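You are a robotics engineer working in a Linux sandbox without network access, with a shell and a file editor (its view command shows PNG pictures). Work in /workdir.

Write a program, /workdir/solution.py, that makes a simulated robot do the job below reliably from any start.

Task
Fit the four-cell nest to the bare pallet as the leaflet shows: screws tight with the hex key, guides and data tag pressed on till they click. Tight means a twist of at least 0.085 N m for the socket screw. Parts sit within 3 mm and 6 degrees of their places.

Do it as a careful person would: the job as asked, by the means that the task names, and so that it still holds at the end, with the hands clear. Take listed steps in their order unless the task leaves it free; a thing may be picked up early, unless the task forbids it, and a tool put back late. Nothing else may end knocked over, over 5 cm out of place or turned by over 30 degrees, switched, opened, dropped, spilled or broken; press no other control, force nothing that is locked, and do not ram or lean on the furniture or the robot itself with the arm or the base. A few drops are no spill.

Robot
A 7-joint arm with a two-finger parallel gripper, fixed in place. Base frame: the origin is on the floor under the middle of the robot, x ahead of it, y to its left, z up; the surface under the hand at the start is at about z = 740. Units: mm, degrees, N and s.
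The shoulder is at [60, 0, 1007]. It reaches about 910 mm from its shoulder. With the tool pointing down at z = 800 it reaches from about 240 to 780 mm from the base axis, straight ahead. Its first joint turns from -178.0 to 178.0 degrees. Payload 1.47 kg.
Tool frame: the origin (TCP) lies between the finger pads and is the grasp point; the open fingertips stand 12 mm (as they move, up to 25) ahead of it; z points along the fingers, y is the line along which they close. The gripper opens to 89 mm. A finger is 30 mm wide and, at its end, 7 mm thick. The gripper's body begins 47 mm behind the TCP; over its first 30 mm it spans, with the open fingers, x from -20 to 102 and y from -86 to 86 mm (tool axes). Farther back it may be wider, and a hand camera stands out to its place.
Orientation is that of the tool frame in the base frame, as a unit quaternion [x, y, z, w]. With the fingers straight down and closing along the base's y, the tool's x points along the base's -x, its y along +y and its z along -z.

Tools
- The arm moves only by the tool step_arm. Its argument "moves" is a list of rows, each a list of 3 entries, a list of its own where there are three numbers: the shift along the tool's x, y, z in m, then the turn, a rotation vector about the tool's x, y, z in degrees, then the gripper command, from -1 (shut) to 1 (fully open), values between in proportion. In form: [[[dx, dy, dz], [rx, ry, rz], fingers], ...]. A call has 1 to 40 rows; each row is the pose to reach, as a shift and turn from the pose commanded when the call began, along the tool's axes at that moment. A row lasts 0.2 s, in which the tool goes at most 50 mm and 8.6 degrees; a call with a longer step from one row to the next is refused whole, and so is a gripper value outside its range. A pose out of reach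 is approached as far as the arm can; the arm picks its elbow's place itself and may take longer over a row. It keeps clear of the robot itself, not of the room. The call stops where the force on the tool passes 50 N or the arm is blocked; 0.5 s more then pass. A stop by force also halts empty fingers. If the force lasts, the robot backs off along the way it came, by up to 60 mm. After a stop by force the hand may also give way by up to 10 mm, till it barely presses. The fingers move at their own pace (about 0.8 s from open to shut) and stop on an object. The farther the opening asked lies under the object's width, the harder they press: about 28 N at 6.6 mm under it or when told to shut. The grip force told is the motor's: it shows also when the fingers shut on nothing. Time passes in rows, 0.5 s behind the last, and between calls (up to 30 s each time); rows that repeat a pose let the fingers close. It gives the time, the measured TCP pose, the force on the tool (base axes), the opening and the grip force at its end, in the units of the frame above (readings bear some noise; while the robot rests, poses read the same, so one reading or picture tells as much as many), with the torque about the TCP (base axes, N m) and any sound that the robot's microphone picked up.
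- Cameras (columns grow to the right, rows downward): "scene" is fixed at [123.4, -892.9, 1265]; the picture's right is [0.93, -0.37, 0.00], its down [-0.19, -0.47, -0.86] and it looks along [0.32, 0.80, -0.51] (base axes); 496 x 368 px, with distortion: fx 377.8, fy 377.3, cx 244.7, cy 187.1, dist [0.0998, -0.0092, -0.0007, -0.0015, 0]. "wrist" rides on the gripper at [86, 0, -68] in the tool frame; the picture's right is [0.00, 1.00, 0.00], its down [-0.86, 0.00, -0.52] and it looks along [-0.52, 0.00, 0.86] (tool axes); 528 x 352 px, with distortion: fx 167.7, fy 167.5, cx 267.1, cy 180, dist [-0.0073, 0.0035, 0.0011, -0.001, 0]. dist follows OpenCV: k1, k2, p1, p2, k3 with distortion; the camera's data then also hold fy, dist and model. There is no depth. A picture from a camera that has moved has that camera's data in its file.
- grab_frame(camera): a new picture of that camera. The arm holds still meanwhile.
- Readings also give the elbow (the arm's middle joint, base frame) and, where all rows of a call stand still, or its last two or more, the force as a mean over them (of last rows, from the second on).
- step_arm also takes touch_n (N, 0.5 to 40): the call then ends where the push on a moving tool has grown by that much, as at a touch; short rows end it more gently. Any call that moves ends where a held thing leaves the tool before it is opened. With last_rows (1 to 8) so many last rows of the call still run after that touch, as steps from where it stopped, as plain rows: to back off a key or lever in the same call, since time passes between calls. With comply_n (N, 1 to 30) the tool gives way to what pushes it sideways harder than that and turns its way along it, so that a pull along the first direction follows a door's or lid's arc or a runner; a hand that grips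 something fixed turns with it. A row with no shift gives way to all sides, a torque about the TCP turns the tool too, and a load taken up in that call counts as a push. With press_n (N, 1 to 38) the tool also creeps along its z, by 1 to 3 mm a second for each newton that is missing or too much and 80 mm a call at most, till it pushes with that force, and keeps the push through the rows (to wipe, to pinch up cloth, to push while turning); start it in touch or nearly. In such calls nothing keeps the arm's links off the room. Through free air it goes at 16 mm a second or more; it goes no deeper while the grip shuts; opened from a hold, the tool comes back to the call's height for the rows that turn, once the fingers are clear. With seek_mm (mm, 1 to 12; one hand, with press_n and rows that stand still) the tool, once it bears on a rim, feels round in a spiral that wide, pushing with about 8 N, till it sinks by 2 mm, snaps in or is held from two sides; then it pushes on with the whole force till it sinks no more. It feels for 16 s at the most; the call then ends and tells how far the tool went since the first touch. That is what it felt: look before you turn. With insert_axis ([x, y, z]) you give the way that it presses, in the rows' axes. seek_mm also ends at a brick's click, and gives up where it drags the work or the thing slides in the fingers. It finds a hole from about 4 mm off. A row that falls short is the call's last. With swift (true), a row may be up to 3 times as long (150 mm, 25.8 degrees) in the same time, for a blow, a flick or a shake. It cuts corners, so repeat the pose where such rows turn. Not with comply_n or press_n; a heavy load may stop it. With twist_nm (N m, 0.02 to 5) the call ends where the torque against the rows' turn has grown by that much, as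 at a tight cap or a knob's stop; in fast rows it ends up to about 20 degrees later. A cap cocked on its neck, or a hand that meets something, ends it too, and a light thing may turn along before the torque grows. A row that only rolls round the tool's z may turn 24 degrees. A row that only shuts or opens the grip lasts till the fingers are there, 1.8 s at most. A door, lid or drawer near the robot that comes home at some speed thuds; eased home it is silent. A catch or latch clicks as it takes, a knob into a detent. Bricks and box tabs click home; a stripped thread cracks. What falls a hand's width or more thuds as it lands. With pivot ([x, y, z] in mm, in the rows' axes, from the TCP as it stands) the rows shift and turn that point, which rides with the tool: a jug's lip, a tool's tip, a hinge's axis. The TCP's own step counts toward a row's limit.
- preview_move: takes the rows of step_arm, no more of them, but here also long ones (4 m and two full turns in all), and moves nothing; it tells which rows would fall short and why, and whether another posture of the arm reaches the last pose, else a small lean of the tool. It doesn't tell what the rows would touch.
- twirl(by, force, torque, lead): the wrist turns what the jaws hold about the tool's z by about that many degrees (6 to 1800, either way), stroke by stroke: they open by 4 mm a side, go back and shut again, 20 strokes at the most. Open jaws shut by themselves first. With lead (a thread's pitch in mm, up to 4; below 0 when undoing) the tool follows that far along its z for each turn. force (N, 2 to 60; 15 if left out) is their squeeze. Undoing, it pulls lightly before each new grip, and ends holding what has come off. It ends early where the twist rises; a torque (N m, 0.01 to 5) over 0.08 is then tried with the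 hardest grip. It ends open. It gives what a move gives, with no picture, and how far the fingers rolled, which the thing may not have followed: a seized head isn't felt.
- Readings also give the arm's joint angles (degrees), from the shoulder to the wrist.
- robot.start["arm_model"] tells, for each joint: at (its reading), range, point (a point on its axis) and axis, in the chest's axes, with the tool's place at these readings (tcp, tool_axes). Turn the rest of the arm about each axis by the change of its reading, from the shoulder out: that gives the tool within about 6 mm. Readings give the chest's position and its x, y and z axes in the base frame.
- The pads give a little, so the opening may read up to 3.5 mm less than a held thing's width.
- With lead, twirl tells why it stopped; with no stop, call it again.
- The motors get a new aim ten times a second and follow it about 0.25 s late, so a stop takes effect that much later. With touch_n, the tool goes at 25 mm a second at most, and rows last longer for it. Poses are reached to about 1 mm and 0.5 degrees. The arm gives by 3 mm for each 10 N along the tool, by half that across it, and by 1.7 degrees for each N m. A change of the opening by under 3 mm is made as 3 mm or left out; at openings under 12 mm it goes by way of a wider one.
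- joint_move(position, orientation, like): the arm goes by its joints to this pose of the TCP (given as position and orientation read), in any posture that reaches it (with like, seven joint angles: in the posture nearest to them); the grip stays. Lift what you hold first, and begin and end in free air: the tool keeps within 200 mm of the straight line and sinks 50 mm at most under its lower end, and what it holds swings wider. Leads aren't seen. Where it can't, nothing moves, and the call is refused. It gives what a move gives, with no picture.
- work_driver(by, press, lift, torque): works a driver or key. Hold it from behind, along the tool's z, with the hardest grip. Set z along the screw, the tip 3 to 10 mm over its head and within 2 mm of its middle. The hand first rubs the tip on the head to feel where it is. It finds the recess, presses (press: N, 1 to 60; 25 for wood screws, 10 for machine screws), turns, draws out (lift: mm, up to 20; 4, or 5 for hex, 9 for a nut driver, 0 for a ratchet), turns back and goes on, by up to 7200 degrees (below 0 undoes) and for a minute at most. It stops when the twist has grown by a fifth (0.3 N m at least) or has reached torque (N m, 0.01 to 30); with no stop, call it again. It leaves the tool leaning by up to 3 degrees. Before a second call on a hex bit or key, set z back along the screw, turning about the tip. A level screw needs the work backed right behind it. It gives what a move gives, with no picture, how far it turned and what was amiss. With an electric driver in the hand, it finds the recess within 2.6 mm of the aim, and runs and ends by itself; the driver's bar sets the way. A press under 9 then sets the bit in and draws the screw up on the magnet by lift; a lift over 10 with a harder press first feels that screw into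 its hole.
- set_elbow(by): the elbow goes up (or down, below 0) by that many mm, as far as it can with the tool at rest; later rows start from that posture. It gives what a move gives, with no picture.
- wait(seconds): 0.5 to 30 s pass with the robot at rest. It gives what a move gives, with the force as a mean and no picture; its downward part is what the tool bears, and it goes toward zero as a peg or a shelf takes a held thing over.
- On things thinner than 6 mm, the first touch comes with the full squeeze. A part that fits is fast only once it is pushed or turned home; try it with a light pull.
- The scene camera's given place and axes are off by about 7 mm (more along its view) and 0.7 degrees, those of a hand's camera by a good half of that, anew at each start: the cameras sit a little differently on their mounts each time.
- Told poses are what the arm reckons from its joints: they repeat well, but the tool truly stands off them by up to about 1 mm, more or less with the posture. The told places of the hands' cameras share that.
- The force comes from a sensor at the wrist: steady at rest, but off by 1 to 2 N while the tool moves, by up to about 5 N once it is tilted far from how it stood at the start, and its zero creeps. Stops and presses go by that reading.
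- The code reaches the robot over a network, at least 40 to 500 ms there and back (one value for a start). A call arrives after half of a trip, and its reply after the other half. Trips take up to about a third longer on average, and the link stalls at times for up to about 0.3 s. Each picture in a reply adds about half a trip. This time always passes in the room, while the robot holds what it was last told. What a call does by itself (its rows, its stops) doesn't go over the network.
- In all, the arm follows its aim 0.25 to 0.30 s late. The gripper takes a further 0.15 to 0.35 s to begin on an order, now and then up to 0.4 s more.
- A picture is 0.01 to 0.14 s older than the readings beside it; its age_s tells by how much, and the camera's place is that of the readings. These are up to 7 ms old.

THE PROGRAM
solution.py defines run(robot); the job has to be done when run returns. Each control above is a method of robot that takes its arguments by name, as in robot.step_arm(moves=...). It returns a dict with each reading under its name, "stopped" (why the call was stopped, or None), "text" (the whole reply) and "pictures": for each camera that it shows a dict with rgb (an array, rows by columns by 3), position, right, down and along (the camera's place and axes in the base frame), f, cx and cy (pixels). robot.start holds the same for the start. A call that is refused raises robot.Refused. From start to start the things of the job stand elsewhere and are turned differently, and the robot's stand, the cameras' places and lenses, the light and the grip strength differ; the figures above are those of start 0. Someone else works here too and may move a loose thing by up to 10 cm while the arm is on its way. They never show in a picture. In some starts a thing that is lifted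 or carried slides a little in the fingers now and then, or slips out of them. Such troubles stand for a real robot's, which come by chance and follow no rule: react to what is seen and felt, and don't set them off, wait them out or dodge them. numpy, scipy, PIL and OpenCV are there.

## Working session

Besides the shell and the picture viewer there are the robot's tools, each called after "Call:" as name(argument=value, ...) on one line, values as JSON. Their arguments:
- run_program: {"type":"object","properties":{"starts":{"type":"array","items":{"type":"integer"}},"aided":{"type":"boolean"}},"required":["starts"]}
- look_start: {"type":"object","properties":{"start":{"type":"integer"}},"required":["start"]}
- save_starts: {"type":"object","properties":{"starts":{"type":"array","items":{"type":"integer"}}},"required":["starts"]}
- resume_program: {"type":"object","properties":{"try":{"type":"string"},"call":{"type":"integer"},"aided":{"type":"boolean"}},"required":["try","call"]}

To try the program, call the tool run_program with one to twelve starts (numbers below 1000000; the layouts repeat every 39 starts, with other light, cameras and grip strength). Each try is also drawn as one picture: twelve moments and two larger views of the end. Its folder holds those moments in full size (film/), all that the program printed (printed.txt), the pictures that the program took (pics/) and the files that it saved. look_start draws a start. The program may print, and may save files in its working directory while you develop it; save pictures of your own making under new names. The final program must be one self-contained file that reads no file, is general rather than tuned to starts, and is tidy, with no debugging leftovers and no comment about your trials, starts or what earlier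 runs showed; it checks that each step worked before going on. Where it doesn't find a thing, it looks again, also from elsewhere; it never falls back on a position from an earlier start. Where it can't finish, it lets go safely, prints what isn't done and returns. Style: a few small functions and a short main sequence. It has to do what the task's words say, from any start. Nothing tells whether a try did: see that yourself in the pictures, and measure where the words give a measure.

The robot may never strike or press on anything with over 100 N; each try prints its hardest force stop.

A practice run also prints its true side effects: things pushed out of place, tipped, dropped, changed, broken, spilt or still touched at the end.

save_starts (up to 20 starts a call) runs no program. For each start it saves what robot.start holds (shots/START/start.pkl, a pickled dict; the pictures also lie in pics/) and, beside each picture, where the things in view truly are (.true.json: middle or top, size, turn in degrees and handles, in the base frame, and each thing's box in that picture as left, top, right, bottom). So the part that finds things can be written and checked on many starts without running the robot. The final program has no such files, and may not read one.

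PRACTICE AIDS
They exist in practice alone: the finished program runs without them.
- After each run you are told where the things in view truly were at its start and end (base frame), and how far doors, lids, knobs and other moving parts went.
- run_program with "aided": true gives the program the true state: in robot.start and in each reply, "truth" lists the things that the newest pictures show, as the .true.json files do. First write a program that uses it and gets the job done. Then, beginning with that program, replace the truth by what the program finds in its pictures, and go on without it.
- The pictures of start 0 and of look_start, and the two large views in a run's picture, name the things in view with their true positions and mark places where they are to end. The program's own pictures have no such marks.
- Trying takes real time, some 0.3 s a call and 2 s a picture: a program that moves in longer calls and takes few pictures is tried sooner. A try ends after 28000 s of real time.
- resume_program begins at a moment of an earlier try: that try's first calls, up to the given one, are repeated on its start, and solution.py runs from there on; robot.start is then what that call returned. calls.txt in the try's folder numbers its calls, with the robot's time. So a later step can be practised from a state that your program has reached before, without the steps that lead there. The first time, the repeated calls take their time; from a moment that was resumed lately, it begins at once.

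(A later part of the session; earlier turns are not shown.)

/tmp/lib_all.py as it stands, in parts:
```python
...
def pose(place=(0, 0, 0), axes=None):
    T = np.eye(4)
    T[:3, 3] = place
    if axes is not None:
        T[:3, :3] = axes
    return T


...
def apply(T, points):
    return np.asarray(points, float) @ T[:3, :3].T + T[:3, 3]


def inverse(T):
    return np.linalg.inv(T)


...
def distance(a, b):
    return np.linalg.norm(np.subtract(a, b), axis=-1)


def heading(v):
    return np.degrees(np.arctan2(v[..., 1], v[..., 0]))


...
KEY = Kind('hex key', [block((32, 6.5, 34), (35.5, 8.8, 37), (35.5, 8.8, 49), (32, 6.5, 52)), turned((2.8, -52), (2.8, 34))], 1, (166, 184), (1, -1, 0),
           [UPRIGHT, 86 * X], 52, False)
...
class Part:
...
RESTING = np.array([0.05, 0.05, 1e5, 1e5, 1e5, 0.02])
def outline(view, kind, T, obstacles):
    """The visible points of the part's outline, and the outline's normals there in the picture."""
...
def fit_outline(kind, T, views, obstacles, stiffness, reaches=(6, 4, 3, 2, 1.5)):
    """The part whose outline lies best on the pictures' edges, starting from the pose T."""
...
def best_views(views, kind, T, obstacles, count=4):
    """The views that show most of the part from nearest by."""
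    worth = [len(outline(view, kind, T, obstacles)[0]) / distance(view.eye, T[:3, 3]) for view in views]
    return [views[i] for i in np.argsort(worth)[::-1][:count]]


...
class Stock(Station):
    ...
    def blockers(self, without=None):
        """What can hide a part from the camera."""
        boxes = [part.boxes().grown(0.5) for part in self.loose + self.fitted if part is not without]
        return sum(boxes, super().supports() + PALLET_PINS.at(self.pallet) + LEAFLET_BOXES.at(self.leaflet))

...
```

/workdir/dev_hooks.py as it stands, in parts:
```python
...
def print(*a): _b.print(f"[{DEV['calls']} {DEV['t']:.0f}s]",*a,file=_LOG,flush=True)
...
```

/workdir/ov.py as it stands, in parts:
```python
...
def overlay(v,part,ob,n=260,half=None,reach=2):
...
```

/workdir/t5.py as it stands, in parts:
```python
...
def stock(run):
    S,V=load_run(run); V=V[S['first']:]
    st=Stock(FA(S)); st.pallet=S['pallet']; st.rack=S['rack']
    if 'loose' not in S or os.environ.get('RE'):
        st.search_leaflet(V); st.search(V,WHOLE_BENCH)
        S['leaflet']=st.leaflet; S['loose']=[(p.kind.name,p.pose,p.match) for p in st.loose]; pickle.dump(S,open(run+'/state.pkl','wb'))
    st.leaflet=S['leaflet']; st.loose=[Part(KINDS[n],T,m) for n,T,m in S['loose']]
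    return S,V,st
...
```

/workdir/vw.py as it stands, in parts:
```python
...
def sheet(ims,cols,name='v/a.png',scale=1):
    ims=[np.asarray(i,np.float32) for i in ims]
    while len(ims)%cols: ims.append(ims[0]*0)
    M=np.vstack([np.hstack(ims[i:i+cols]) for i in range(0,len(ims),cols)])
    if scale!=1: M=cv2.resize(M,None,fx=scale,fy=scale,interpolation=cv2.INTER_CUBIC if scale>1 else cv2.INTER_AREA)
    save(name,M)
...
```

```bash
cd /workdir && cat src/j_handling.py src/k_job.py src/z_main.py
```

```text
# ---------------------------------------------------------------- handling a part

class Handler(Stock):
    """The single actions on parts."""

    def __init__(self, arm):
        super().__init__(arm)
        self.taken_by = None    # the plan by which the held part was taken

    def hover(self, tool, joints, height=APPROACH):
        """Go to a pose above the tool pose, in a posture like the given one."""
        above = raised(tool, height)
        (joints,), (strain,) = self.arm.model.solve(above, joints)
        if not np.isfinite(strain):
            raise Trouble('the pose is out of reach')
        self.arm.travel(above, self.obstacles(), joints)

    def feel_down(self, tool, beyond):
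        """Go down to the tool pose and a little beyond; returns how far above it something was touched, or None."""
        arm = self.arm
        if arm.aim[2, 3] > tool[2, 3] + 9 and not arm.move(raised(tool, 5), stride=5, touch=4):
            return arm.tool[2, 3] - tool[2, 3]
        return None if arm.move(raised(tool, -beyond), stride=1.5, touch=2) else arm.tool[2, 3] - tool[2, 3]

    def reach_down(self, tool):
        """Bring the empty hand down to a pose; fingertips that go close to the ground feel for it."""
        arm = self.arm
        drops = np.arange(0, 3, 0.1)
        sunk = hand_boxes(arm.opening).at(np.array([raised(tool, -drop) for drop in drops])).gap(self.supports()) < 0
        room = drops[sunk.argmax()] if sunk.any() else None
        touched = self.feel_down(tool, 0 if room is None else room + 2)
        if touched is not None and touched > (1.5 if room is None else 2.5 - room):
            raise Trouble('something is in the way of the fingers')
        if room is not None:
            arm.move(tool if touched is None else raised(tool, touched + room))

    def fit_near(self, part, views, stiffness=RESTING):
        """The part as the views show it close to its pose."""
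        if part.kind is RAIL:
            return fit_rail(part.pose, views, self.blockers(part))
        return fit_outline(part.kind, part.pose, views, self.blockers(part), stiffness, (4, 3, 2, 1.5))

    def take(self, part, plan):
        arm = self.arm
        tool = plan.start @ plan.hold
        self.hover(tool, plan.joints[0])
        arm.grip(plan.opening)
        view = arm.look()
        seen = self.fit_near(part, [view])
        in_view = len(outline(view, part.kind, part.pose, self.blockers(part))[0]) > 30
        if in_view and (seen.match < 0.25 or seen.match > 0.5 and distance(seen.place, part.place) > 3):
            raise Trouble(f'the {part.kind.name} has moved')
        self.reach_down(tool)
        arm.grip(0)
        if not -(2.5 if plan.firm else 5) < arm.width - plan.width < 2.5:
            arm.grip(plan.opening)
            raise Trouble(f'the {part.kind.name} is not properly between the fingers')
        self.loose.remove(part)
        self.taken_by, arm.load, arm.held_width = plan, Part(part.kind, inverse(plan.hold)), arm.width
        arm.move(raised(tool, APPROACH), stride=20)

    def let_go(self):
        arm = self.arm
        arm.load = None
        arm.grip(min(arm.width + 8, FULL_OPENING))
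        arm.rise(APPROACH, stride=15)

    def lay_down(self, goal, joints):
        """Put the held part down in a resting pose."""
        arm = self.arm
        kind, tool = arm.load.kind, goal @ self.taken_by.hold
        self.hover(tool, joints)
        self.feel_down(tool, 3)
        self.loose.append(Part(kind, goal))
        self.let_go()

    def insert(self, goal, joints, entry):
        """Lower the held part to its goal; it meets its holes or pins by entry above that."""
        arm = self.arm
        tool = goal @ inverse(arm.load.pose)
        self.hover(tool, joints, max(APPROACH, entry + 25))
        self.check_hold()
        tool = goal @ inverse(arm.load.pose)
        arm.move(raised(tool, entry + 14))
        left = self.feel_down(raised(tool, entry), 3)
        if left is None:
            left = None if arm.move(raised(tool, -1.5), stride=2.5, touch=3) else arm.tool[2, 3] - tool[2, 3]
        else:
            left += entry
        if left is not None and left > 2.5:
            arm.press(10, seek=4)
        arm.press(8)
        if arm.tool[2, 3] - tool[2, 3] > max(3, entry - 3):
            raise Trouble(f'the {arm.load.kind.name} does not go in')
        self.let_go()

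    def check_hold(self):
        """Notice where the held part has slid in the fingers."""

    def press_home(self, part, force):
        """Press on the top of a part with shut fingers. Returns whether it clicked."""
        arm = self.arm
        top = apply(part.pose, (0, 0, part.kind.points[:, 2].max()))
        turns = np.array([tool_axes(side, tilt) for side in range(0, 360, 30) for tilt in (0, -20)])
        tools = pose(top) @ turns @ pose((0, 0, -fingertip(0)))
        joints, strain = arm.model.solve(raised(tools, APPROACH))
        costs = (strain + self.scene(part).penalty(hand_boxes(0, arm.width), tools) + angle_between(tools[:, :3, 2], -Z) / 4
                 + np.abs(joints - arm.joints).max(1) / 100)
        i = costs.argmin()
        if not np.isfinite(costs[i]):
            raise Trouble(f'the top of the {part.kind.name} is out of reach')
        self.hover(tools[i], joints[i])
        arm.grip(0)
        arm.move(raised(tools[i], 16))
        self.feel_down(tools[i], 3)
        arm.press(force, 2.4)
        clicked = 'click' in arm.text
        arm.rise(APPROACH)
        return clicked

    def shove(self, part, push):
        arm = self.arm
        self.hover(push.start, push.joints)
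        arm.grip(push.opening)
        touched = self.feel_down(push.start, 4)
        if touched is not None and touched > 3:
            raise Trouble('something is in the way of the fingers')
        height = (touched or 0) + (-1.2 if push.on_shank else 1.2 * (touched is not None))
        arm.move(raised(push.start, height))
        arm.move(raised(push.end, height), stride=5, touch=10)
        way = (arm.tool[:3, 3] - push.start[:3, 3]) * [1, 1, 0]
        part.pose = pose(way * max(0, 1 - 3 / np.linalg.norm(way))) @ part.pose
        arm.move(raised(pose(-2 * unit(way)) @ arm.aim, 2), raised(arm.aim, APPROACH), stride=20)


# ---------------------------------------------------------------- the job

ATTEMPTS = 12
SCREW_RISE = 5.0        # how far a screw stands up before it is turned in
STROKE = 307.0          # five flats of the key, and its play in the socket
FIRST_ROLL = -160.0     # the wrist's angle at the start of a stroke
TIGHT = 0.15            # N m
STAGING_SPOTS = [(-165, -70), (-165, 70), (150, -85), (150, 85)]
SPARE_SPOTS = [(x, y) for x in (-290, -370) for y in (-130, -40, 50)] + [(x, -185) for x in range(-200, 401, 100)]


@dataclass(eq=False)
class Slot:
    """A place where a part belongs."""
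    kind: Kind
    pose: np.ndarray
    entry: float            # how far above it the part meets its holes or pins
    clicks: bool = False

    def goals(self):
        """Poses to let the part go in, and their costs; a screw may slide down the rest of the way."""
        heights = {0: 0.0, 7: 0.2, 11: 0.5, 15: 1.2} if self.kind is SCREW else {0: 0.0}
        poses = [alike(self.kind, raised(self.pose, height)) for height in heights]
        return np.vstack(poses), np.repeat(list(heights.values()), len(poses[0]))

    def holds(self, part, within=2.0):
        along = 2 if self.kind.is_round else 0
        return (part.kind is self.kind and part.match > 0.45 and distance(part.place, self.pose[:3, 3]) < within
                and part.pose[2, 2] > 0.995 and abs(part.pose[:3, along] @ self.pose[:3, along]) > 0.995)


class Job(Handler):

    def slots(self, kind, spots, level, entry, clicks=False):
        return [Slot(kind, self.pallet @ pose((x, y, level + kind.seat)), entry, clicks) for x, y in spots]

    def persist(self, step, *arguments):
        """Repeat a step till it tells that it is done."""
        for _ in range(ATTEMPTS):
            try:
                if step(*arguments):
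                    return
            except Trouble as trouble:
                print('trying again:', trouble)
                self.recover(trouble)
        raise Trouble('it did not work in many attempts')

    def recover(self, trouble):
        """Empty the hand, get it clear, and find what has been dropped."""
        arm = self.arm
        place = arm.tool[:3, 3]
        try:
            if arm.clearance(arm.joints[None], self.obstacles())[0] < 20:
                arm.rise(APPROACH, stride=15)
            if arm.load is not None:
                self.lay_down(self.taken_by.start, self.taken_by.joints[0])
            elif isinstance(trouble, Dropped):
                self.look_for_missing(place)
        except Trouble as further:
            print('while recovering:', further)

    def resting_poses(self, part, spots):
        """Poses in which the part can be laid down on those of the spots that are free."""
        places = apply(self.pallet, [(x, y, 0) for x, y in spots])
        places[:, 2] = self.supports().top(places)
        reach = part.kind.size / 2 + 12
        room = Boxes.of((-reach, reach, -reach, reach, 1.5, 50))
        frames = [pose(place, self.pallet[:3, :3]) for place in places]
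        frames = [T for T in frames if room.at(T).gap(self.obstacles(part)) > 0.5]
        rests = [rest for rest in part.kind.rests if rest[2, 2] > -0.5 and not (part.kind is KEY and rest[2, 2] > 0.5)]
        return np.reshape([alike(part.kind, T @ turn(Z * yaw) @ rest, 180)
                           for T in frames for yaw in range(0, 360, 30) for rest in rests], (-1, 4, 4))

    def plan(self, part, goals, **options):
        return plan_move(self.arm.model, part.kind, (alike(part.kind, part.pose), 0), goals, self.scene(part), **options)

    def move_part(self, part, plan):
        self.take(part, plan)
        self.lay_down(plan.goal, plan.joints[1])

    def stage(self, part, slot):
        """Lay the part down so that it can be taken to its slot from there. Returns whether there was a way."""
        poses = self.resting_poses(part, STAGING_SPOTS + SPARE_SPOTS[:3])
        plan = self.plan(part, (poses, 0), firm=False) if len(poses) else None
        for _ in range(3 if plan else 0):
            onward = plan_move(self.arm.model, part.kind, (poses, 0), slot.goals(), self.scene(part))
            better = onward and self.plan(part, (alike(part.kind, onward.start), 0), firm=False)
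            if onward is None or better:
                plan = better or plan
                break
            poses = poses[np.abs(poses[:, 2, :3] @ onward.start[2, :3]) < 0.9]
            if not len(poses):
                break
        if plan:
            self.move_part(part, plan)
        return plan is not None

    def clear_away(self, part):
        """Move a part that is in the way to a spare spot. Returns whether there was a way."""
        if part.kind is KEY:
            holes = [self.rack @ pose((x, y, 0)) @ KEY_STAND for x, y, _, radius in RACK_DOTS if radius < 3.5]
            self.persist(self.advance, Slot(KEY, holes[1], 14))
            return True
        part = self.inspect(part)
        poses = self.resting_poses(part, SPARE_SPOTS)
        plan = self.plan(part, (poses, 0), firm=False) if len(poses) else None
        if plan:
            self.move_part(part, plan)
        return plan is not None

    def rearrange(self, part, slot):
        """Do one thing towards being able to take the part to its slot."""
        if self.stage(part, slot):
            return
        push = plan_push(self.arm.model, part, heading(self.pallet[:3, 0]), self.scene(part))
        if push is not None:
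            return self.shove(part, push)
        neighbours = [(other.boxes().gap(part.boxes(), 90.0), other) for other in self.loose if other is not part]
        for gap, other in sorted(neighbours, key=lambda pair: pair[0]):
            if gap < 90 and self.clear_away(other):
                return
        raise Trouble(f'there is no way to take the {part.kind.name}')

    def choose(self, slot):
        """The loose part that is easiest to take to the slot."""
        parts = [part for part in self.loose if part.kind is slot.kind]
        best, limit = parts[np.random.randint(len(parts))], np.inf
        for part in parts if len(parts) > 1 else []:
            plan = self.plan(part, slot.goals(), limit=limit)
            if plan is not None:
                best, limit = part, plan.cost
        return best

    def advance(self, slot):
        """Do one thing towards filling the slot. Returns whether it is filled."""
        kind = slot.kind
        for part in self.loose:
            if slot.holds(part):
                return self.settle_in(slot, part)
        room = kind.boxes.at(slot.pose).grown(2) + kind.boxes.at(raised(slot.pose, slot.entry)).grown(2)
        for part in self.loose:
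            if part.kind is not kind and part.boxes().gap(room) < 0:
                return self.clear_away(part) and False
        if not any(part.kind is kind for part in self.loose):
            self.look_for_missing(slot.pose[:3, 3], kind)
            return False
        in_slot = [part for part in self.loose if part.kind is kind and part.boxes().gap(room) < 0]
        part = self.inspect(in_slot[0] if in_slot else self.choose(slot))
        plan = self.plan(part, slot.goals())
        if plan is None:
            self.rearrange(part, slot)
            return False
        self.take(part, plan)
        self.insert(plan.goal, plan.joints[1], slot.entry - (plan.goal[2, 3] - slot.pose[2, 3]))
        return self.settle_in(slot, None)

    def is_filled(self, slot, part, views):
        seen = self.fit_near(part, views)
        return slot.holds(seen)

    def settle_in(self, slot, known):
        """Press the part in the slot home where it needs that, and see that it sits there."""
        arm = self.arm
        part = Part(slot.kind, slot.pose)
        self.loose = [other for other in self.loose if other is not known] + [part]
        if slot.clicks:
            self.press_home(part, 35)
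            arm.grip(FULL_OPENING)
        if not self.is_filled(slot, part, [arm.look()]):
            views = self.close_views(part.place, self.obstacles(), self.blockers(part))
            if not self.is_filled(slot, part, views):
                self.look_round(part.place, self.blockers(part))
                return False
        if slot.kind is not KEY:
            self.loose.remove(part)
            self.fitted.append(part)
        return True

    def fit(self, slot):
        self.persist(self.advance, slot)

    def take_key(self):
        """Take the key from its stand, deep in the fingers and in line with them."""
        stand = Slot(KEY, self.rack @ KEY_STAND, 30)
        self.fit(stand)
        key = next(part for part in self.loose if part.kind is KEY)
        holds = np.array([pose((0, 0, 21 + fingertip(18))) @ tool_axes(side) for side in (0, 180)])
        joints, strain = self.arm.model.solve(raised(stand.pose @ holds, APPROACH))
        i = np.argmin(strain + self.scene(key).penalty(hand_boxes(18, 33), stand.pose @ holds))
        self.take(key, Plan(0, 18, 33, stand.pose, stand.pose, holds[i], (joints[i], joints[i]), True))

    def put_key_back(self):
        self.insert(self.taken_by.goal, self.taken_by.joints[1], 30)
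        self.loose.append(Part(KEY, self.taken_by.goal))

    def drive(self, screw):
        """Turn a screw in with the held key, stroke by stroke, till it is tight."""
        arm = self.arm
        reach = apply(arm.load.pose, (0, 0, -52))[2]
        tool = pose(apply(screw.pose, (0, 0, 17)) + reach * Z) @ tool_axes(0)
        (joints,), _ = arm.model.solve(raised(tool, 20))
        tool = tool @ turn(Z * (FIRST_ROLL - joints[6]))
        joints[6] = FIRST_ROLL
        self.hover(tool, joints, 22)
        free_twist, wait = arm.twist, 9
        for stroke in range(14):
            stopped = arm.roll(STROKE, 24, wait, press_n=6, twist_nm=TIGHT)
            print('stroke', stroke, arm.tool[:3, 3] - tool[:3, 3], arm.force)
            for _ in range(3 if stopped else 0):
                arm.roll(10, 3, press_n=6)
                print('twist', arm.twist - free_twist, arm.tool[:3, 3] - tool[:3, 3])
                if arm.twist - free_twist > TIGHT:
                    arm.roll(-8, 8)
                    arm.rise(25, stride=10)
                    return
            height, wait = arm.tool[2, 3] - tool[2, 3] + 9, 3
            arm.rise(12, stride=7)
            arm.swing(joints, raised(tool, height))
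        raise Trouble('the screw does not get tight')

    def tighten(self, screws):
        """Tighten the screws that are left in the list. Returns whether all are tight and the key is back."""
        if screws:
            self.take_key()
            while screws:
                self.drive(screws[0])
                screws[0].pose = raised(screws[0].pose, -SCREW_RISE)
                screws.pop(0)
            self.put_key_back()
        self.fit(Slot(KEY, self.rack @ KEY_STAND, 30))
        return True


def run(robot):
    job = Job(Arm(robot))
    job.set_up()
    do_job(job)


def do_job(job):
    for slot in job.slots(RAIL, RAIL_PLACES, 0, 12) + job.slots(SCREW, SCREW_HOLES, RAIL_HEIGHT + SCREW_RISE, 23):
        job.fit(slot)
    job.persist(job.tighten, [part for part in job.fitted if part.kind is SCREW])
    for slot in (job.slots(GUIDE, GUIDE_PLACES, 0, 10, True) + job.slots(POST, POST_HOLES, RAIL_HEIGHT, 10)
                 + job.slots(PEG, [FOUR_CELL_HOLE], 0, 12) + job.slots(TAG, [TAG_STUD], 0, 8, True)):
        job.fit(slot)
```

```bash
cd /workdir && cat dev_hooks.py dev_trace.py exp_full.py lib.py; ls runs | tail -30
```

```text
# ================= DEV HOOKS
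import pickle, time as _time, builtins as _b, sys as _sys
np.set_printoptions(precision=2,suppress=True,linewidth=220)
_LOG=open('log.txt','w'); DEV={'views':0,'truth':{},'t':0.0,'calls':0}
def print(*a): _b.print(f"[{DEV['calls']} {DEV['t']:.0f}s]",*a,file=_LOG,flush=True)
_STD=('time_s','position','orientation','wrist_force','moment','width','grasp_force','joint angles','elbow','chest position','chest axes',"joints allow a turn about the tool's z of",'mean force','stops so far')
class Spy:
    def __init__(s,robot): s.r=robot; s.start=robot.start; s.Refused=robot.Refused; s.note(robot.start)
    def note(s,r):
        if 'time_s' in r: DEV['t']=r['time_s']
        if r.get('truth'):
            DEV['last_truth']=r['truth']
            for t in r['truth']: DEV['truth'][(t['name'],tuple(t['centre']))]=t
    def __getattr__(s,n):
        f=getattr(s.r,n)
        def g(**k):
            r=f(**k); s.note(r); DEV['calls']+=1
            if n not in('grab_frame',):
                extra=[x.split('; the commanded')[0].replace('the force on the tool changed by as much as was asked','touch') for x in r['text'].split('\n') if x.split(':')[0] not in _STD and x!='every row is in reach']
                extra=[x for x in extra if not x.endswith(': touch')]
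                if extra or DEV.get('verbose'): print('    ',n,{a:b for a,b in k.items() if a in('touch_n','press_n','seek_mm','by','torque')},r.get('position'),'F',r.get('wrist_force'),'w',r.get('width'),extra)
            return r
        return g
_look=Arm.look
def _dev_look(self):
    v=_look(self); v.index=DEV['views']; DEV['views']+=1
    pickle.dump(dict(rgb=v.rgb.astype(np.uint8),told=v.told,focal=v.focal,centre=v.centre,distortion=v.distortion,opening=v.opening,mount=self.mount,correction=self.correction,read_tool=self.tool,truth=DEV.get('last_truth'),call=DEV['calls'],joints=self.joints),open(f'view{v.index:03d}.pkl','wb'))
    return v
Arm.look=_dev_look
KINDS={k.name:k for k in COUNTS}
def dump_state(st,robot,name):
    arm=st.arm; P=lambda L:[(p.kind.name,p.pose,p.match) for p in L]
    pickle.dump(dict(pallet=st.pallet,rack=st.rack,leaflet=st.leaflet,mount=arm.mount,correction=arm.correction,first=0,loose=P(st.loose),fitted=P(st.fitted),calls=DEV['calls'],opening=arm.opening,truth=list(DEV['truth'].values()),start={k:v for k,v in robot.start.items() if k!='pictures'}),open(name,'wb'))
def restore(robot,path,cls):
    S=pickle.load(open(path,'rb')); now=robot.start
    pic=dict(rgb=np.zeros((4,4,3)),right=X,down=Y,along=Z,position=X,f=1,cx=1,cy=1)
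    robot.start={**S['start'],**{k:v for k,v in now.items() if k!='pictures'},'pictures':{'wrist':pic},'arm_model':S['start']['arm_model']}
    arm=Arm(robot); arm.mount=S['mount']; arm.correction=S['correction']; arm.opening=S['opening']; st=cls(arm)
    st.pallet,st.rack,st.leaflet=S['pallet'],S['rack'],S['leaflet']
    st.loose=[Part(KINDS[n],T,m) for n,T,m in S['loose']]; st.fitted=[Part(KINDS[n],T,m) for n,T,m in S['fitted']]
    DEV['calls']=S['calls']
    return st
TNAME={'rail':'nest rail','screw':'socket screw'}
def vs_truth(kind,T,tag=''):
    TT=[t for t in DEV.get('last_truth',[]) if t['name']==TNAME.get(kind.name,kind.name)]
    if not TT: return
    t=min(TT,key=lambda t:distance(t['centre'],T[:3,3]))
    print('   ',tag,kind.name,'true-est',t['centre']-T[:3,3],'tilt',t['tilt'],round(angle_between(T[:3,2],Z),1),'yaw',t['yaw'],round(heading(T[:3,0]),1))

def uv(st,p): return apply(inverse(st.pallet),p).round()
def tl(T): return round(np.degrees(np.arctan2(-T[2,0],-T[2,2])))
def wrap(cls,name,before=None,after=None):
    f=getattr(cls,name)
    def g(self,*a,**k):
        if before: before(self,*a,**k)
        r=f(self,*a,**k)
        if after: after(self,r,*a,**k)
        return r
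    setattr(cls,name,g)
def _snap(s,r,slot):
    dump_state(s,s.arm.robot,f"state{DEV['calls']}.pkl"); vs_truth(slot.kind,slot.pose,'DONE')
wrap(Job,'fit',lambda s,slot:print('=== FIT',slot.kind.name,uv(s,slot.pose[:3,3])),_snap)
wrap(Job,'set_up',None,lambda s,r:(dump_state(s,s.arm.robot,'state.pkl'),print('set up',[(p.kind.name[-5:],uv(s,p.place).tolist(),round(p.match,2)) for p in s.loose],'MISSING',{k.name:s.missing(k) for k in COUNTS if s.missing(k)})))
wrap(Job,'take',lambda s,p,pl:print('take',p.kind.name,uv(s,p.place),'m%.2f'%p.match,'cost %.1f'%pl.cost,'w',pl.width,pl.opening,'tilts',tl(pl.start@pl.hold),tl(pl.goal@pl.hold),'to',uv(s,pl.goal[:3,3]),'view',DEV['views']),lambda s,r,p,pl:print('   width',s.arm.width))
wrap(Job,'shove',lambda s,p,pu:print('SHOVE',p.kind.name,uv(s,p.place),uv(s,pu.end[:3,3])-uv(s,pu.start[:3,3]),pu.on_shank,pu.opening,tl(pu.start)))
wrap(Job,'clear_away',lambda s,p:print('CLEAR',p.kind.name,uv(s,p.place)))
wrap(Job,'look_for_missing',lambda s,*a:print('LOOK FOR',{k.name:s.missing(k) for k in COUNTS if s.missing(k)},'view',DEV['views']),lambda s,r,*a:print('   still missing',{k.name:s.missing(k) for k in COUNTS if s.missing(k)}))
wrap(Job,'fit_near',None,lambda s,r,p,V,*a:print('    near',V[0].index,(r.place-p.place).round(1),'m%.2f'%r.match))
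wrap(Job,'feel_down',None,lambda s,r,*a:print('    felt',r if r is None else round(r,1)))
wrap(Arm,'press',lambda s,*a,**k:DEV.update(p0=s.tool[:3,3].copy()),lambda s,r,*a,**k:print('    pressed',a,k,(s.tool[:3,3]-DEV['p0']).round(1),s.force))
def _hold(st):
    arm=st.arm; v=arm.look(); T=v.tool@arm.load.pose; vs_truth(arm.load.kind,T,'hold')
    v.hand=v.hand.grown(-1.5)
    f=fit_rail(T,[v],st.blockers()) if arm.load.kind is RAIL else fit_outline(arm.load.kind,T,[v],st.blockers(),FREE*20,(3,2,1.5))
    print('    inhand fit',v.index,(f.place-T[:3,3]).round(1),rotation_between(T,f.pose).round(1),round(f.match,2),'toolz',v.tool[:3,2])
    pickle.dump(dict(kind=arm.load.kind.name,load=arm.load.pose,pick=st.taken_by.start@st.taken_by.hold),open(f'hold{v.index:03d}.pkl','wb'))
wrap(Job,'check_hold',_hold)
_run=run
def run(robot): _run(Spy(robot))
import glob
exec(compile(''.join(open(f).read() for f in sorted(glob.glob('/workdir/src/[a-y]_*.py'))),'/tmp/lib_all.py','exec'))
open('/tmp/lib_all.py','w').write(''.join(open(f).read() for f in sorted(glob.glob('/workdir/src/[a-y]_*.py'))))
import pickle, json, time
np.set_printoptions(precision=2,suppress=True,linewidth=170)
def save(n,rgb): cv2.imwrite(n,np.clip(rgb,0,255).astype(np.uint8)[...,::-1])

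def load_view(path,mount=None,correction=None):
    d=pickle.load(open(path,'rb'))
    v=View.__new__(View); v.rgb=d['rgb'].astype(np.float32); v.told=v.camera=d['told']; v.focal=d['focal']; v.centre=d['centre']; v.distortion=d['distortion']; v.opening=d['opening']; v.images={}; v.smooth=cv2.GaussianBlur(v.rgb,(0,0),0.55)
    v.read_tool=d['read_tool']; v.truth=d['truth']; v.path=path; v.call=d['call']
    return v.locate(d['mount'] if mount is None else mount, d['correction'] if correction is None else correction)
def load_run(run):
    S=pickle.load(open(f'{run}/state.pkl','rb'))
    V=[load_view(p,S['mount'],S['correction']) for p in sorted(glob.glob(f'{run}/view*.pkl'))]
    return S,V
002_start1
004_start0
005_start0
006_start0
007_start0
008_start4
008_start9
009_start0
009_start1
009_start2
009_start3
009_start4
009_start5
009_start6
009_start7
010_start0
011_start0
012_start0
013_start0
014_start0
015_start0
016_start0
017_start0
018_start0
019_start0
020_start0
021_start0
022_start0
```

```bash
cd /workdir && cat runs/022_start0/log.txt | cut -c1-260
```

```text
[31 54s] set up [('rail', [-269.0, 27.0, -19.0], np.float64(1.0)), ('rail', [-412.0, 20.0, -19.0], np.float64(1.0)), ('x key', [390.0, 29.0, 26.0], np.float64(0.57)), ('guide', [1.0, -182.0, -21.0], np.float64(0.8)), ('guide', [-253.0, -175.0, -21.0], np.float
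[31 54s] === FIT rail [ 0. 45. 11.]
[35 75s] take rail [-411.   20.  -19.] m1.00 cost 1.2 w 28 43 tilts -8 -7 to [ 0. 45. 11.] view 15
[38 79s]     near 15 [-0.1 -0.3 -0.1] m1.00
[40 84s]     felt None
[42 87s]    width 28.0
[44 89s]     hold rail true-est [ 0.36  0.02 -0.4 ] tilt 0 0.1 yaw -90.0 -90.1
[44 89s]     inhand fit 16 [-0.5  0.3  0.3] [ 0.   0.2 -0.1] 0.83 toolz [-0.   -0.13 -0.99]
[47 93s]     felt None
[49 97s]     pressed (8,) {} [ 0.3  0.  -0.4] [-2.8 -0.1  6.5]
[52 101s]     near 17 [ 0.  -0.1  0.2] m1.00
[52 101s]     DONE rail true-est [ 0.37 -0.26 -0.14] tilt 0 0.0 yaw -90.0 -90.0
[52 101s] === FIT rail [  0. -45.  11.]
[57 108s] take rail [-268.   27.  -19.] m1.00 cost 1.2 w 28 43 tilts 7 7 to [  0. -45.  11.] view 20
[61 115s]     near 20 [-0.1 -0.1 -0.1] m1.00
[63 119s]     felt None
[65 123s]    width 28.0
[68 126s]     hold rail true-est [ 0.37 -0.1  -0.3 ] tilt 0 0.2 yaw -90.0 -89.9
[68 126s]     inhand fit 21 [-0.6  0.1 -0. ] [ 0.  -0.1 -0.1] 0.83 toolz [ 0.    0.13 -0.99]
[71 131s]     felt None
[73 135s]     pressed (8,) {} [ 0.5 -0.3 -0.2] [-3.2  0.7  5.8]
[76 138s]     near 22 [0.2 0.2 0.1] m1.00
[76 138s]     DONE rail true-est [ 0.37 -0.19 -0.14] tilt 0 0.0 yaw -90.0 -90.0
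[76 138s] === FIT screw [108.  45.  16.]
[81 151s] take screw [ 415. -178.  -26.] m0.87 cost 3.9 w 10 25 tilts 18 -68 to [108.  45.  31.] view 25
[84 156s]     near 25 [-0.4 -0.  -0. ] m0.89
[86 161s]     felt -1.0
[89 165s]      step_arm {} [327.6, -514.2, 814.7] F [-0.2, 0.1, -0.2] w 0.0 ['stopped in row 3: the held thing left the tool']
[89 165s] trying again: it slipped out of the fingers
[89 165s] LOOK FOR {'screw': 1} view 26
[95 173s]    still missing {}
[99 184s] take screw [ 416. -174.  -26.] m0.82 cost 3.9 w 10 25 tilts 18 -68 to [108.  45.  31.] view 31
[102 189s]     near 31 [-0.6  0.1 -0. ] m0.89
[104 194s]     felt -0.9
[107 198s]    width 9.7
[111 204s]     hold screw true-est [ 0.49  0.11 -0.82] tilt 1 0.2 yaw -90.0 74.8
[111 204s]     inhand fit 32 [ 0.4  0.5 -1.2] [ 0.8 -1.6 -0. ] 0.8 toolz [ 0.24  0.89 -0.39]
[114 208s]     felt None
[116 212s]     pressed (8,) {} [ 0.1  0.  -0.9] [-1.8  0.7  7.1]
[119 215s]     near 33 [ 0.5  0.3 -0. ] m0.85
[119 215s]     DONE screw true-est [ 0.29 -0.26 -0.14] tilt 0 0.0 yaw -89.0 -90.0
[119 215s] === FIT screw [-108.   45.   16.]
[124 226s] take screw [ 234. -180.  -26.] m0.87 cost 3.9 w 10 25 tilts 33 -53 to [-108.   45.   31.] view 36
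[128 232s]     near 36 [-0.1  0.9 -0. ] m0.89
[130 237s]     felt -0.8
[133 241s]    width 9.7
[136 246s]     hold screw true-est [ 0.3   0.26 -0.7 ] tilt 1 0.2 yaw 119.0 -75.0
[136 246s]     inhand fit 37 [-0.3 -0.3 -0.3] [ 0.3 -1.5  0.1] 0.7 toolz [ 0.21 -0.77 -0.61]
[139 251s]     felt None
[141 254s]     pressed (8,) {} [-0.1  0.1 -0.2] [-3.4  0.1  6.8]
[144 258s]     near 38 [ 0.1 -0.3 -0. ] m0.87
[144 258s]     DONE screw true-est [ 0.45 -0.26 -0.14] tilt 0 0.0 yaw 121.0 -90.0
[144 258s] === FIT screw [108. -45.  16.]
[150 270s] SHOVE screw [423.  -0. -22.] [  0. -39.   0.] False 0 0
[154 280s]     felt -1.5
[161 292s] SHOVE screw [418. -10. -22.] [27.  0.  0.] False 0 -55
[165 302s]     felt -1.2
[168 307s] another viewpoint is needed: there is no clear way
[168 307s] another viewpoint is needed: there is no clear way
[168 307s] another viewpoint is needed: there is no clear way
[168 307s] trying again: there is no viewpoint
[175 320s] take screw [441. -12. -26.] m0.90 cost 5.7 w 34 41 tilts 0 0 to [-165.   70.    4.] view 45
[178 328s]     near 45 [ 0.5  0.2 -0. ] m0.86
[180 333s]     felt -1.3
[183 337s]    width 34.0
[185 340s]      joint_move {} [510.2, -464.8, 853.5] F [9.1, 28.8, 1.4] w 34.0 ['stopped: the force on the tool passed its limit at 55 N (the readings are from after the stop)']
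[185 340s] trying again: the arm stopped: the force on the tool passed its limit at 55 N (the readings are from after the stop); the commanded pose is now the measured one
[186 341s]      joint_move {} [512.5, -463.6, 853.7] F [-1.7, 5.7, 1.8] w 34.0 ['stopped: the force on the tool passed its limit at 66 N (the readings are from after the stop)']
[186 341s] while recovering: the arm stopped: the force on the tool passed its limit at 66 N (the readings are from after the stop); the commanded pose is now the measured one
[191 348s] SHOVE screw [222. 237. -26.] [-28. -69.   0.] False 0 -25
[196 361s]     felt 1.8
[203 376s] take screw [197. 180. -26.] m0.89 cost 4.8 w 34 41 tilts 0 0 to [-290.   50.  -26.] view 50
[207 387s]     near 50 [ 0.  -0.1 -0. ] m0.88
[209 392s]     felt -1.1
[212 396s]    width 34.0
[214 399s]      joint_move {} [571.8, 160.6, 820.6] F [-1.6, 3.3, -1.2] w 0.0 ['stopped: the held thing left the tool']
[214 399s] trying again: it slipped out of the fingers
[214 399s] LOOK FOR {'screw': 1} view 51
[220 406s]    still missing {'screw': 1}
[228 428s] SHOVE screw [200. 165. -13.] [-39.   0.   0.] False 0 0
[232 438s]     felt -1.1
[240 454s] LOOK FOR {'screw': 1} view 60
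[246 462s]    still missing {}
[246 462s] trying again: it is no longer where it was seen
[255 486s] take screw [-297.  129.  -26.] m0.87 cost 4.6 w 10 25 tilts 18 -68 to [108. -45.  31.] view 67
[258 493s]     near 67 [-0.2 -0.3 -0. ] m0.88
[260 498s]     felt -0.8
[263 502s]    width 9.7
[266 508s]     hold screw true-est [ 0.3   0.13 -0.96] tilt 0 0.2 yaw 32.0 75.0
[266 508s]     inhand fit 68 [ 0.5  0.5 -1.1] [ 0.4 -1.2 -0.1] 0.81 toolz [ 0.24  0.89 -0.38]
[269 512s]     felt None
[271 515s]     pressed (8,) {} [ 0.1 -0.2 -0.5] [-2.7 -0.3  7.8]
[274 519s]     near 69 [ 0.4  0.3 -0. ] m0.85
[274 519s]     DONE screw true-est [ 0.29 -0.19 -0.14] tilt 0 0.0 yaw 32.0 -90.0
[274 519s] === FIT screw [-108.  -45.   16.]
[280 530s] SHOVE screw [161. 165. -13.] [-39.   0.   0.] False 0 0
[284 540s]     felt -1.2
[292 553s] SHOVE screw [127. 158. -13.] [39.  0.  0.] False 0 0
[296 566s]     felt -1.2
[304 579s] SHOVE screw [160. 165. -13.] [-39.   0.   0.] False 0 0
[308 591s]     felt -1.3
[316 605s] SHOVE screw [127. 158. -13.] [-39.   0.   0.] False 0 0
[320 617s]     felt -1.1
[328 628s] SHOVE screw [ 94. 151. -13.] [36. 15.  0.] False 0 0
[332 636s]     felt 24.8
[332 636s] trying again: something is in the way of the fingers
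[338 644s] SHOVE screw [ 94. 151. -13.] [36. 15.  0.] False 0 0
[343 654s]     felt -1.4
[351 668s] SHOVE screw [131. 167. -13.] [39.  0.  0.] False 0 0
[355 679s]     felt -1.5
[363 693s] SHOVE screw [164. 174. -13.] [-36. -15.   0.] False 0 0
[366 703s]     felt 25.0
[366 703s] trying again: something is in the way of the fingers
[372 714s] SHOVE screw [164. 174. -13.] [-19. -20.   0.] False 0 0
[376 725s]     felt 25.0
[376 725s] trying again: something is in the way of the fingers
[382 735s] SHOVE screw [164. 174. -13.] [-36. -15.   0.] False 0 0
[385 744s]     felt 24.8
[385 744s] trying again: something is in the way of the fingers
[391 755s] SHOVE screw [164. 174. -13.] [-36. -15.   0.] False 0 0
[395 767s]     felt -1.2
[404 782s] SHOVE screw [127. 159. -13.] [39.  0.  0.] False 0 0
[409 796s]     felt -1.3
```

View /workdir/start0/pics/000_scene.png

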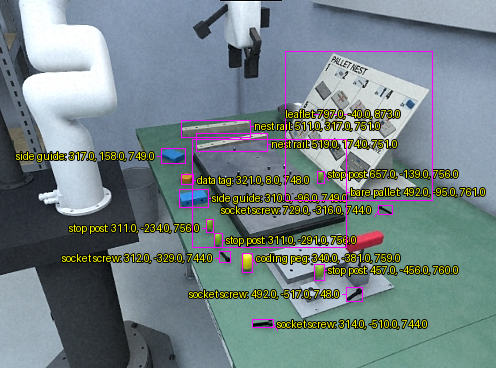

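```bash
cd /workdir && for d in runs/009_start*; do echo $d $(stat -c '%y' $d/view000.pkl | cut -c12-19) $(stat -c '%y' $d/state.pkl | cut -c12-19); done; ls runs/022_start0 | head -20; ls runs/022_start0/film; sed -n 325,335p runs/022_start0/calls.txt | cut -c1-300; cat vw.py t5.py t7.py
```

```text
runs/009_start0 14:15:46 15:06:58
runs/009_start1 14:15:48 14:46:22
runs/009_start2 14:16:57 14:46:45
runs/009_start3 14:15:41 14:47:10
runs/009_start4 14:17:03 14:47:29
runs/009_start5 14:17:11 14:47:50
runs/009_start6 14:16:47 14:48:14
runs/009_start7 14:15:48 14:48:39
calls.txt
film
film.png
hold016.pkl
hold021.pkl
hold032.pkl
hold037.pkl
hold068.pkl
log.txt
pics
printed.txt
solution.py
state.pkl
state119.pkl
state144.pkl
state274.pkl
state52.pkl
state76.pkl
view000.pkl
view001.pkl
00_0s.png
01_26s.png
02_75s.png
03_101s.png
04_144s.png
05_184s.png
06_264s.png
07_331s.png
08_460s.png
09_569s.png
10_741s.png
11_802s.png
325 624.5 s grab_frame
326 627.2 s joint_move
327 628.4 s joint_move
328 628.6 s grab_frame
329 631.5 s joint_move
330 632.7 s joint_move
331 633.7 s step_arm
332 635.9 s step_arm
333 637.5 s step_arm
334 639.9 s joint_move
335 640.1 s grab_frame
import sys
from lib import *
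def sheet(ims,cols,name='v/a.png',scale=1):
    ims=[np.asarray(i,np.float32) for i in ims]
    while len(ims)%cols: ims.append(ims[0]*0)
    M=np.vstack([np.hstack(ims[i:i+cols]) for i in range(0,len(ims),cols)])
    if scale!=1: M=cv2.resize(M,None,fx=scale,fy=scale,interpolation=cv2.INTER_CUBIC if scale>1 else cv2.INTER_AREA)
    save(name,M)
if __name__=='__main__':
    P=sorted(glob.glob(sys.argv[1]+'/view*.pkl'))
    idx=eval(sys.argv[2]) if len(sys.argv)>2 else range(len(P))
    ims=[]
    for i in idx:
        im=load_view(P[i]).rgb.copy(); cv2.putText(im,str(i%len(P)),(4,16),0,0.55,(255,0,0),2); ims.append(im)
    sheet(ims,int(sys.argv[3]) if len(sys.argv)>3 else 3,scale=float(sys.argv[4]) if len(sys.argv)>4 else 1)
import sys,os
from t2 import *
KINDS={k.name:k for k in COUNTS}
def stock(run):
    S,V=load_run(run); V=V[S['first']:]
    st=Stock(FA(S)); st.pallet=S['pallet']; st.rack=S['rack']
    if 'loose' not in S or os.environ.get('RE'):
        st.search_leaflet(V); st.search(V,WHOLE_BENCH)
        S['leaflet']=st.leaflet; S['loose']=[(p.kind.name,p.pose,p.match) for p in st.loose]; pickle.dump(S,open(run+'/state.pkl','wb'))
    st.leaflet=S['leaflet']; st.loose=[Part(KINDS[n],T,m) for n,T,m in S['loose']]
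    return S,V,st
STEPS=[(RAIL,p,0) for p in RAIL_PLACES]+[(SCREW,p,28) for p in SCREW_HOLES]+[(GUIDE,p,0) for p in GUIDE_PLACES]+[(POST,p,22) for p in POST_HOLES]+[(PEG,FOUR_CELL_HOLE,0),(TAG,TAG_STUD,0)]
def tl(T): return round(np.degrees(np.arctan2(-T[2,0],-T[2,2])))
if __name__=='__main__':
  for run in sys.argv[1:]:
    S,V,st=stock(run); print(run,len(st.loose),[r for k in COUNTS for r in [report([p for p in st.loose if p.kind is k],k,S['truth'],st)] if '!!' in r]); out=[]
    for kind,(x,y),lv in STEPS[:int(os.environ.get('N',20))]:
        G=st.pallet@pose((x,y,lv+kind.seat)); t0=time.time()
        E=((0,0),(7,.2),(11,.5),(15,1.2)) if kind is SCREW else ((0,0),); GG=np.vstack([alike(kind,raised(G,h)) for h,c in E]); GC=np.repeat([c for h,c in E],len(GG)//len(E))
        P=[(plan_move(st.arm.model,p,GG,GC,st.scene(p)),p) for p in st.loose if p.kind is kind]
        if not P: out.append(f'{kind.name[-5:]} none'); continue
        pl,p=min(P,key=lambda c:np.inf if c[0] is None else c[0].cost)
        if pl is None:
            stg=np.vstack([alike(kind,st.pallet@pose((-165,-75,0))@turn(Z*a)@r) for a in range(0,360,45) for r in kind.rests[:2]])
            p2=plan_move(st.arm.model,p,stg,np.zeros(len(stg)),st.scene(p)) if len(stg) else None
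            out.append(f"{kind.name[-5:]} !!NO uv{np.round(apply(inverse(st.pallet),p.place))} ax{heading((inverse(st.pallet)@p.pose)[:3,2]):.0f} stage {None if p2 is None else (round(p2.cost,1),round(p2.width),tl(p2.pick))} {time.time()-t0:.0f}s")
        else: out.append(f"{kind.name[-5:]} {pl.cost:.1f} w{pl.width:.0f} {tl(pl.pick)}/{tl(pl.put)}"+(f" {time.time()-t0:.0f}s" if time.time()-t0>3 else ''))
        st.loose.remove(p); st.fitted.append(Part(kind,G))
    print('   ',' | '.join(out))
from t5 import *
def goals(st,kind,xy,lv):
    G=st.pallet@pose((*xy,lv+kind.seat)); E=((0,0),(7,.2),(11,.5),(15,1.2)); GG=np.vstack([alike(kind,raised(G,h)) for h,c in E]); return GG,np.repeat([c for h,c in E],len(GG)//len(E))
for run in sys.argv[1:]:
    S,V,st=stock(run); m=st.arm.model
    for xy in RAIL_PLACES: st.fitted.append(Part(RAIL,st.pallet@pose((*xy,11))))
    st.loose=[p for p in st.loose if p.kind is not RAIL]
    stg=np.array([st.pallet@pose((-165,-75,0))@turn(Z*a)@SCREW.rests[0]@turn(Z*(k+90)) for a in range(0,360,45) for k in (0,180)])
    for p in [p for p in st.loose if p.kind is SCREW]:
        for it in range(3):
            t0=time.time()
            if plan_move(m,SCREW,(alike(SCREW,p.pose),0),(stg,0),st.scene(p),False): 
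                if it: print('      now ok')
                break
            t1=time.time(); pu=plan_push(m,p,heading(st.pallet[:3,0]),st.scene(p)); I=inverse(st.pallet)
            print(run,apply(I,p.place).round(),'ax',heading((I@p.pose)[:3,2]).round(),'d',distance(p.place,m.shoulder).round(),end=' ')
            if pu is None: print('NO PUSH'); break
            d=pu.end[:3,3]-pu.start[:3,3]
            print('cost %.1f'%pu.cost,'open',pu.opening,'shank',pu.on_shank,'way',(I[:3,:3]@d).round(),'tilt',tl(pu.start),'side',heading((I@pu.start)[:3,1]).round()+90,'t %.1f %.1f'%(t1-t0,time.time()-t1))
            p.pose=pose(d-2.5*unit(d))@p.pose; p.pose[2,3]=st.supports().top(p.place[None])[0]+4.2
```

```bash
cd /workdir && cat ov.py crop.py t2.py | head -90; cat > t8.py <<'E'
from t5 import *
S,V,st=stock('runs/022_start0')
key=[p for p in st.loose if p.kind is KEY][0]
for i in list(range(4,13))+list(range(23,50)):
    v=V[i]; B=st.blockers(key)
    n=len(outline(v,KEY,key.pose,B)[0])
    if n<12: continue
    f=fit_outline(KEY,key.pose,[v],B,RESTING)
    t=[t for t in v.truth if 'key' in t['name']]
    print(i,n,round(distance(v.eye,key.place)),round(f.match,2),(f.place-key.place).round(1),round(heading(f.pose[:3,0]),1),[(x['centre'],x['yaw'],x['tilt']) for x in t])
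print(key.place)
E
python3 t8.py
```

```text
from t2 import *
def overlay(v,part,ob,n=260,half=None,reach=2):
    half=half or part.kind.size*0.75+6
    c=v.project(part.place); s=max(distance(v.project(part.place+a),c) for a in(X,Y,Z)); h=half*s; k=n/(2*h)
    M=np.array([[k,0,n/2-k*c[0]],[0,k,n/2-k*c[1]]])
    im=cv2.warpAffine(v.rgb,M,(n,n),flags=cv2.INTER_CUBIC)
    pts,nr=outline(v,part.kind,part.pose,ob)
    if len(pts)>=12:
        _,off,cl,_=edges(v,part.kind,part.pose,ob,reach); px=v.project(pts)
        for p,nn,o,c_ in zip(px,nr,off,cl):
            cv2.circle(im,tuple(np.int32(M@[*p,1]+.5)),1,(255,0,0),-1)
            if c_>.3: cv2.circle(im,tuple(np.int32(M@[*(p+nn*o),1]+.5)),1,(255,255,255),-1)
    cv2.putText(im,f'{part.match:.2f} {s:.1f}',(3,14),0,.45,(255,255,0),1)
    return im
def tpose(t): return pose(t['centre'])@turn(Z*t['yaw'])@turn(X*t['tilt'])
if __name__=='__main__':
    ims=[]
    S,V=load_run('runs/009_start0'); V=V[S['first']:]; st=station(S); ob=st.supports()
    for kind,i in((GUIDE,1),(POST,0),(TAG,0),(KEY,0)):
        t=[t for t in S['truth'] if t['name']==kind.name][i]; T=tpose(t)
        W=best_views(V,kind,T,ob,5); p=fit_outline(kind,T,W,ob,RESTING)
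        ims+=[overlay(v,p,ob) for v in W]
    sheet(ims,5)
from vw import *
ims=[]
def crop(v,p,half=26,n=200):
    # virtual camera pointing at p, up = world z
    d=unit(p-v.eye); r=unit(np.cross(d,Z)); dn=np.cross(d,r)
    t=np.linspace(-half,half,n); G=p+t[None,:,None]*r+t[:,None,None]*dn
    return sample(v.rgb,v.project(G),cv2.INTER_CUBIC)
if __name__=='__main__':
  for name in('stop post','coding peg','data tag','socket screw'):
    C=[]
    for run in sorted(glob.glob('runs/009*'))+['runs/008_start9']:
        S,V=load_run(run)
        for t in S['truth']:
            if t['name']!=name: continue
            p=np.array(t['centre'],float)
            for v in V:
                if v.shows(p[None])[0]:
                    d=unit(p-v.eye); px=v.project(p); sc=distance(v.project(p+Z),px)
                    if name=='socket screw': sc=300/distance(p,v.eye)
                    if (px>25).all() and px[0]<500: C.append((sc*(1.6 if t['tilt']>50 and name!='socket screw' else 1),v,p))
    C.sort(key=lambda c:-c[0])
    ims+=[crop(v,p) for _,v,p in C[:7]]
  sheet(ims,7)
import sys
from vw import *
class FA:  # fake arm
    def __init__(s,S): s.model=Kinematics(S['start'])
def station(S):
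    st=Station(FA(S)); st.pallet=S['pallet']; st.rack=S['rack']; return st
def grid(st,u0,u1,v0,v1,flat=False):
    u,v=np.meshgrid(np.arange(u0,u1,CELL),np.arange(v0,v1,CELL))
    G=apply(st.pallet,np.stack([u,v,0*u],-1)); G[...,2]=st.bench_top if flat else np.maximum(st.supports().top(G),st.bench_top); return G
NAME={'rail':'nest rail','screw':'socket screw'}
def report(parts,kind,truth,st):
    TT=[t for t in truth if t['name']==NAME.get(kind.name,kind.name)]
    out=[]
    for p in parts:
        t=min(TT,key=lambda t:distance(t['centre'],p.place)) if TT else dict(centre=[0,0,0],tilt=0)
        e=p.place-t['centre']; tilt=angle_between(p.pose[:3,2],Z)
        bad=np.linalg.norm(e)>2.5 or min(abs(tilt-t['tilt']),abs(180-tilt-t['tilt']) if kind is GUIDE else 99)>5
        out.append(f"{'!!' if bad else ''}{p.match:.2f}/{np.linalg.norm(e):.1f}"+(f"[{e} tilt {tilt:.0f} vs {t['tilt']} uv {apply(inverse(st.pallet),p.place)}]" if bad else ''))
    return f"{kind.name[-5:]} {len(parts)}/{len(TT)} "+' '.join(out)
if __name__=='__main__':
  for run in sys.argv[1:]:
    S,V=load_run(run); V=V[S['first']:]; st=station(S); t0=time.time()
    st.leaflet=find_leaflet(V,grid(st,-420,420,100,420,True))
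    t=[t for t in S['truth'] if t['name']=='leaflet'][0]
    print(run,'leaflet',None if st.leaflet is None else (apply(st.leaflet,(0,96.5,133))-t['centre'],round(wrapped(heading(st.leaflet[:3,0])-t['yaw']),1)),round(time.time()-t0,1))
    ob=st.supports()+LEAFLET_BOXES.at(st.leaflet); G=grid(st,-620,620,-260,380)
    out=[]
    R=find_rails(2,V,[st.bench_top],ob); out.append(report(R,RAIL,S['truth'],st))
    K=[fit_outline(KEY,st.rack@pose((0,0,56))@turn(Z*90),best_views(V,KEY,st.rack@pose((0,0,56)),ob),ob,FREE)]; out.append(report(K,KEY,S['truth'],st))
    for p in R+K: ob=ob+p.boxes()
    for kind,n in((GUIDE,2),(TAG,1),(PEG,1),(POST,4),(SCREW,4)):
        P=find_coloured(kind,n,V,G,st.supports(),ob); out.append(report(P,kind,S['truth'],st))
        for p in P: ob=ob+p.boxes()
    print('   ',' | '.join(out),round(time.time()-t0,1))
7 48 279 0.72 [-0.1 -0.1  0. ] 0.5 [([522.0, -485.0, 796.0], 0.0, 0)]
9 48 241 0.43 [1.  0.6 0. ] 0.9 [([522.0, -485.0, 796.0], 0.0, 0)]
23 15 248 0.66 [-10.8  -2.6  -0. ] 0.6 [([522.0, -485.0, 796.0], 0.0, 0)]
28 22 245 0.7 [-0.6 -0.  -0. ] 0.4 [([522.0, -485.0, 796.0], 0.0, 0)]
39 22 93 0.6 [-0.4 -0.2  0. ] 0.1 [([522.0, -485.0, 796.0], 0.0, 0)]
43 12 101 0.0 [ 2.  -1.8  0. ] -3.8 [([524.0, -484.0, 796.0], 0.0, 3)]
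48 45 292 0.45 [6.6 3.5 0. ] 5.4 [([523.0, -486.0, 796.0], -178.0, 2)]
[ 520.62 -485.12  796.14]
```

```bash
cd /workdir && cat > t8.py <<'E'
from t5 import *
from ov import overlay
ims=[]
for run,idx in (('runs/022_start0',(7,9,28,39)),('runs/009_start1',None),('runs/009_start2',None)):
    S,V,st=stock(run)
    key=[p for p in st.loose if p.kind is KEY][0]; B=st.blockers(key)
    W=[V[i] for i in idx] if idx else best_views(V,KEY,key.pose,B,4)
    f=fit_outline(KEY,key.pose,W,B,RESTING)
    print(f.match,apply(inverse(st.rack),f.place),heading((inverse(st.rack)@f.pose)[:3,0]))
    for v in W: ims.append(overlay(v,Part(KEY,f.pose,fit_outline(KEY,f.pose,[v],B,RESTING+1e5).match),B,300,half=75))
sheet(ims,4)
E
python3 t8.py
```

```text
0.6732642834291431 [ 0.44 -1.54 56.  ] 90.30029916595011
0.585509867313383 [-0.13  0.83 56.  ] 90.39573399919182
0.6315826243239381 [ 0.17 -0.45 56.  ] 90.45149706812478
```

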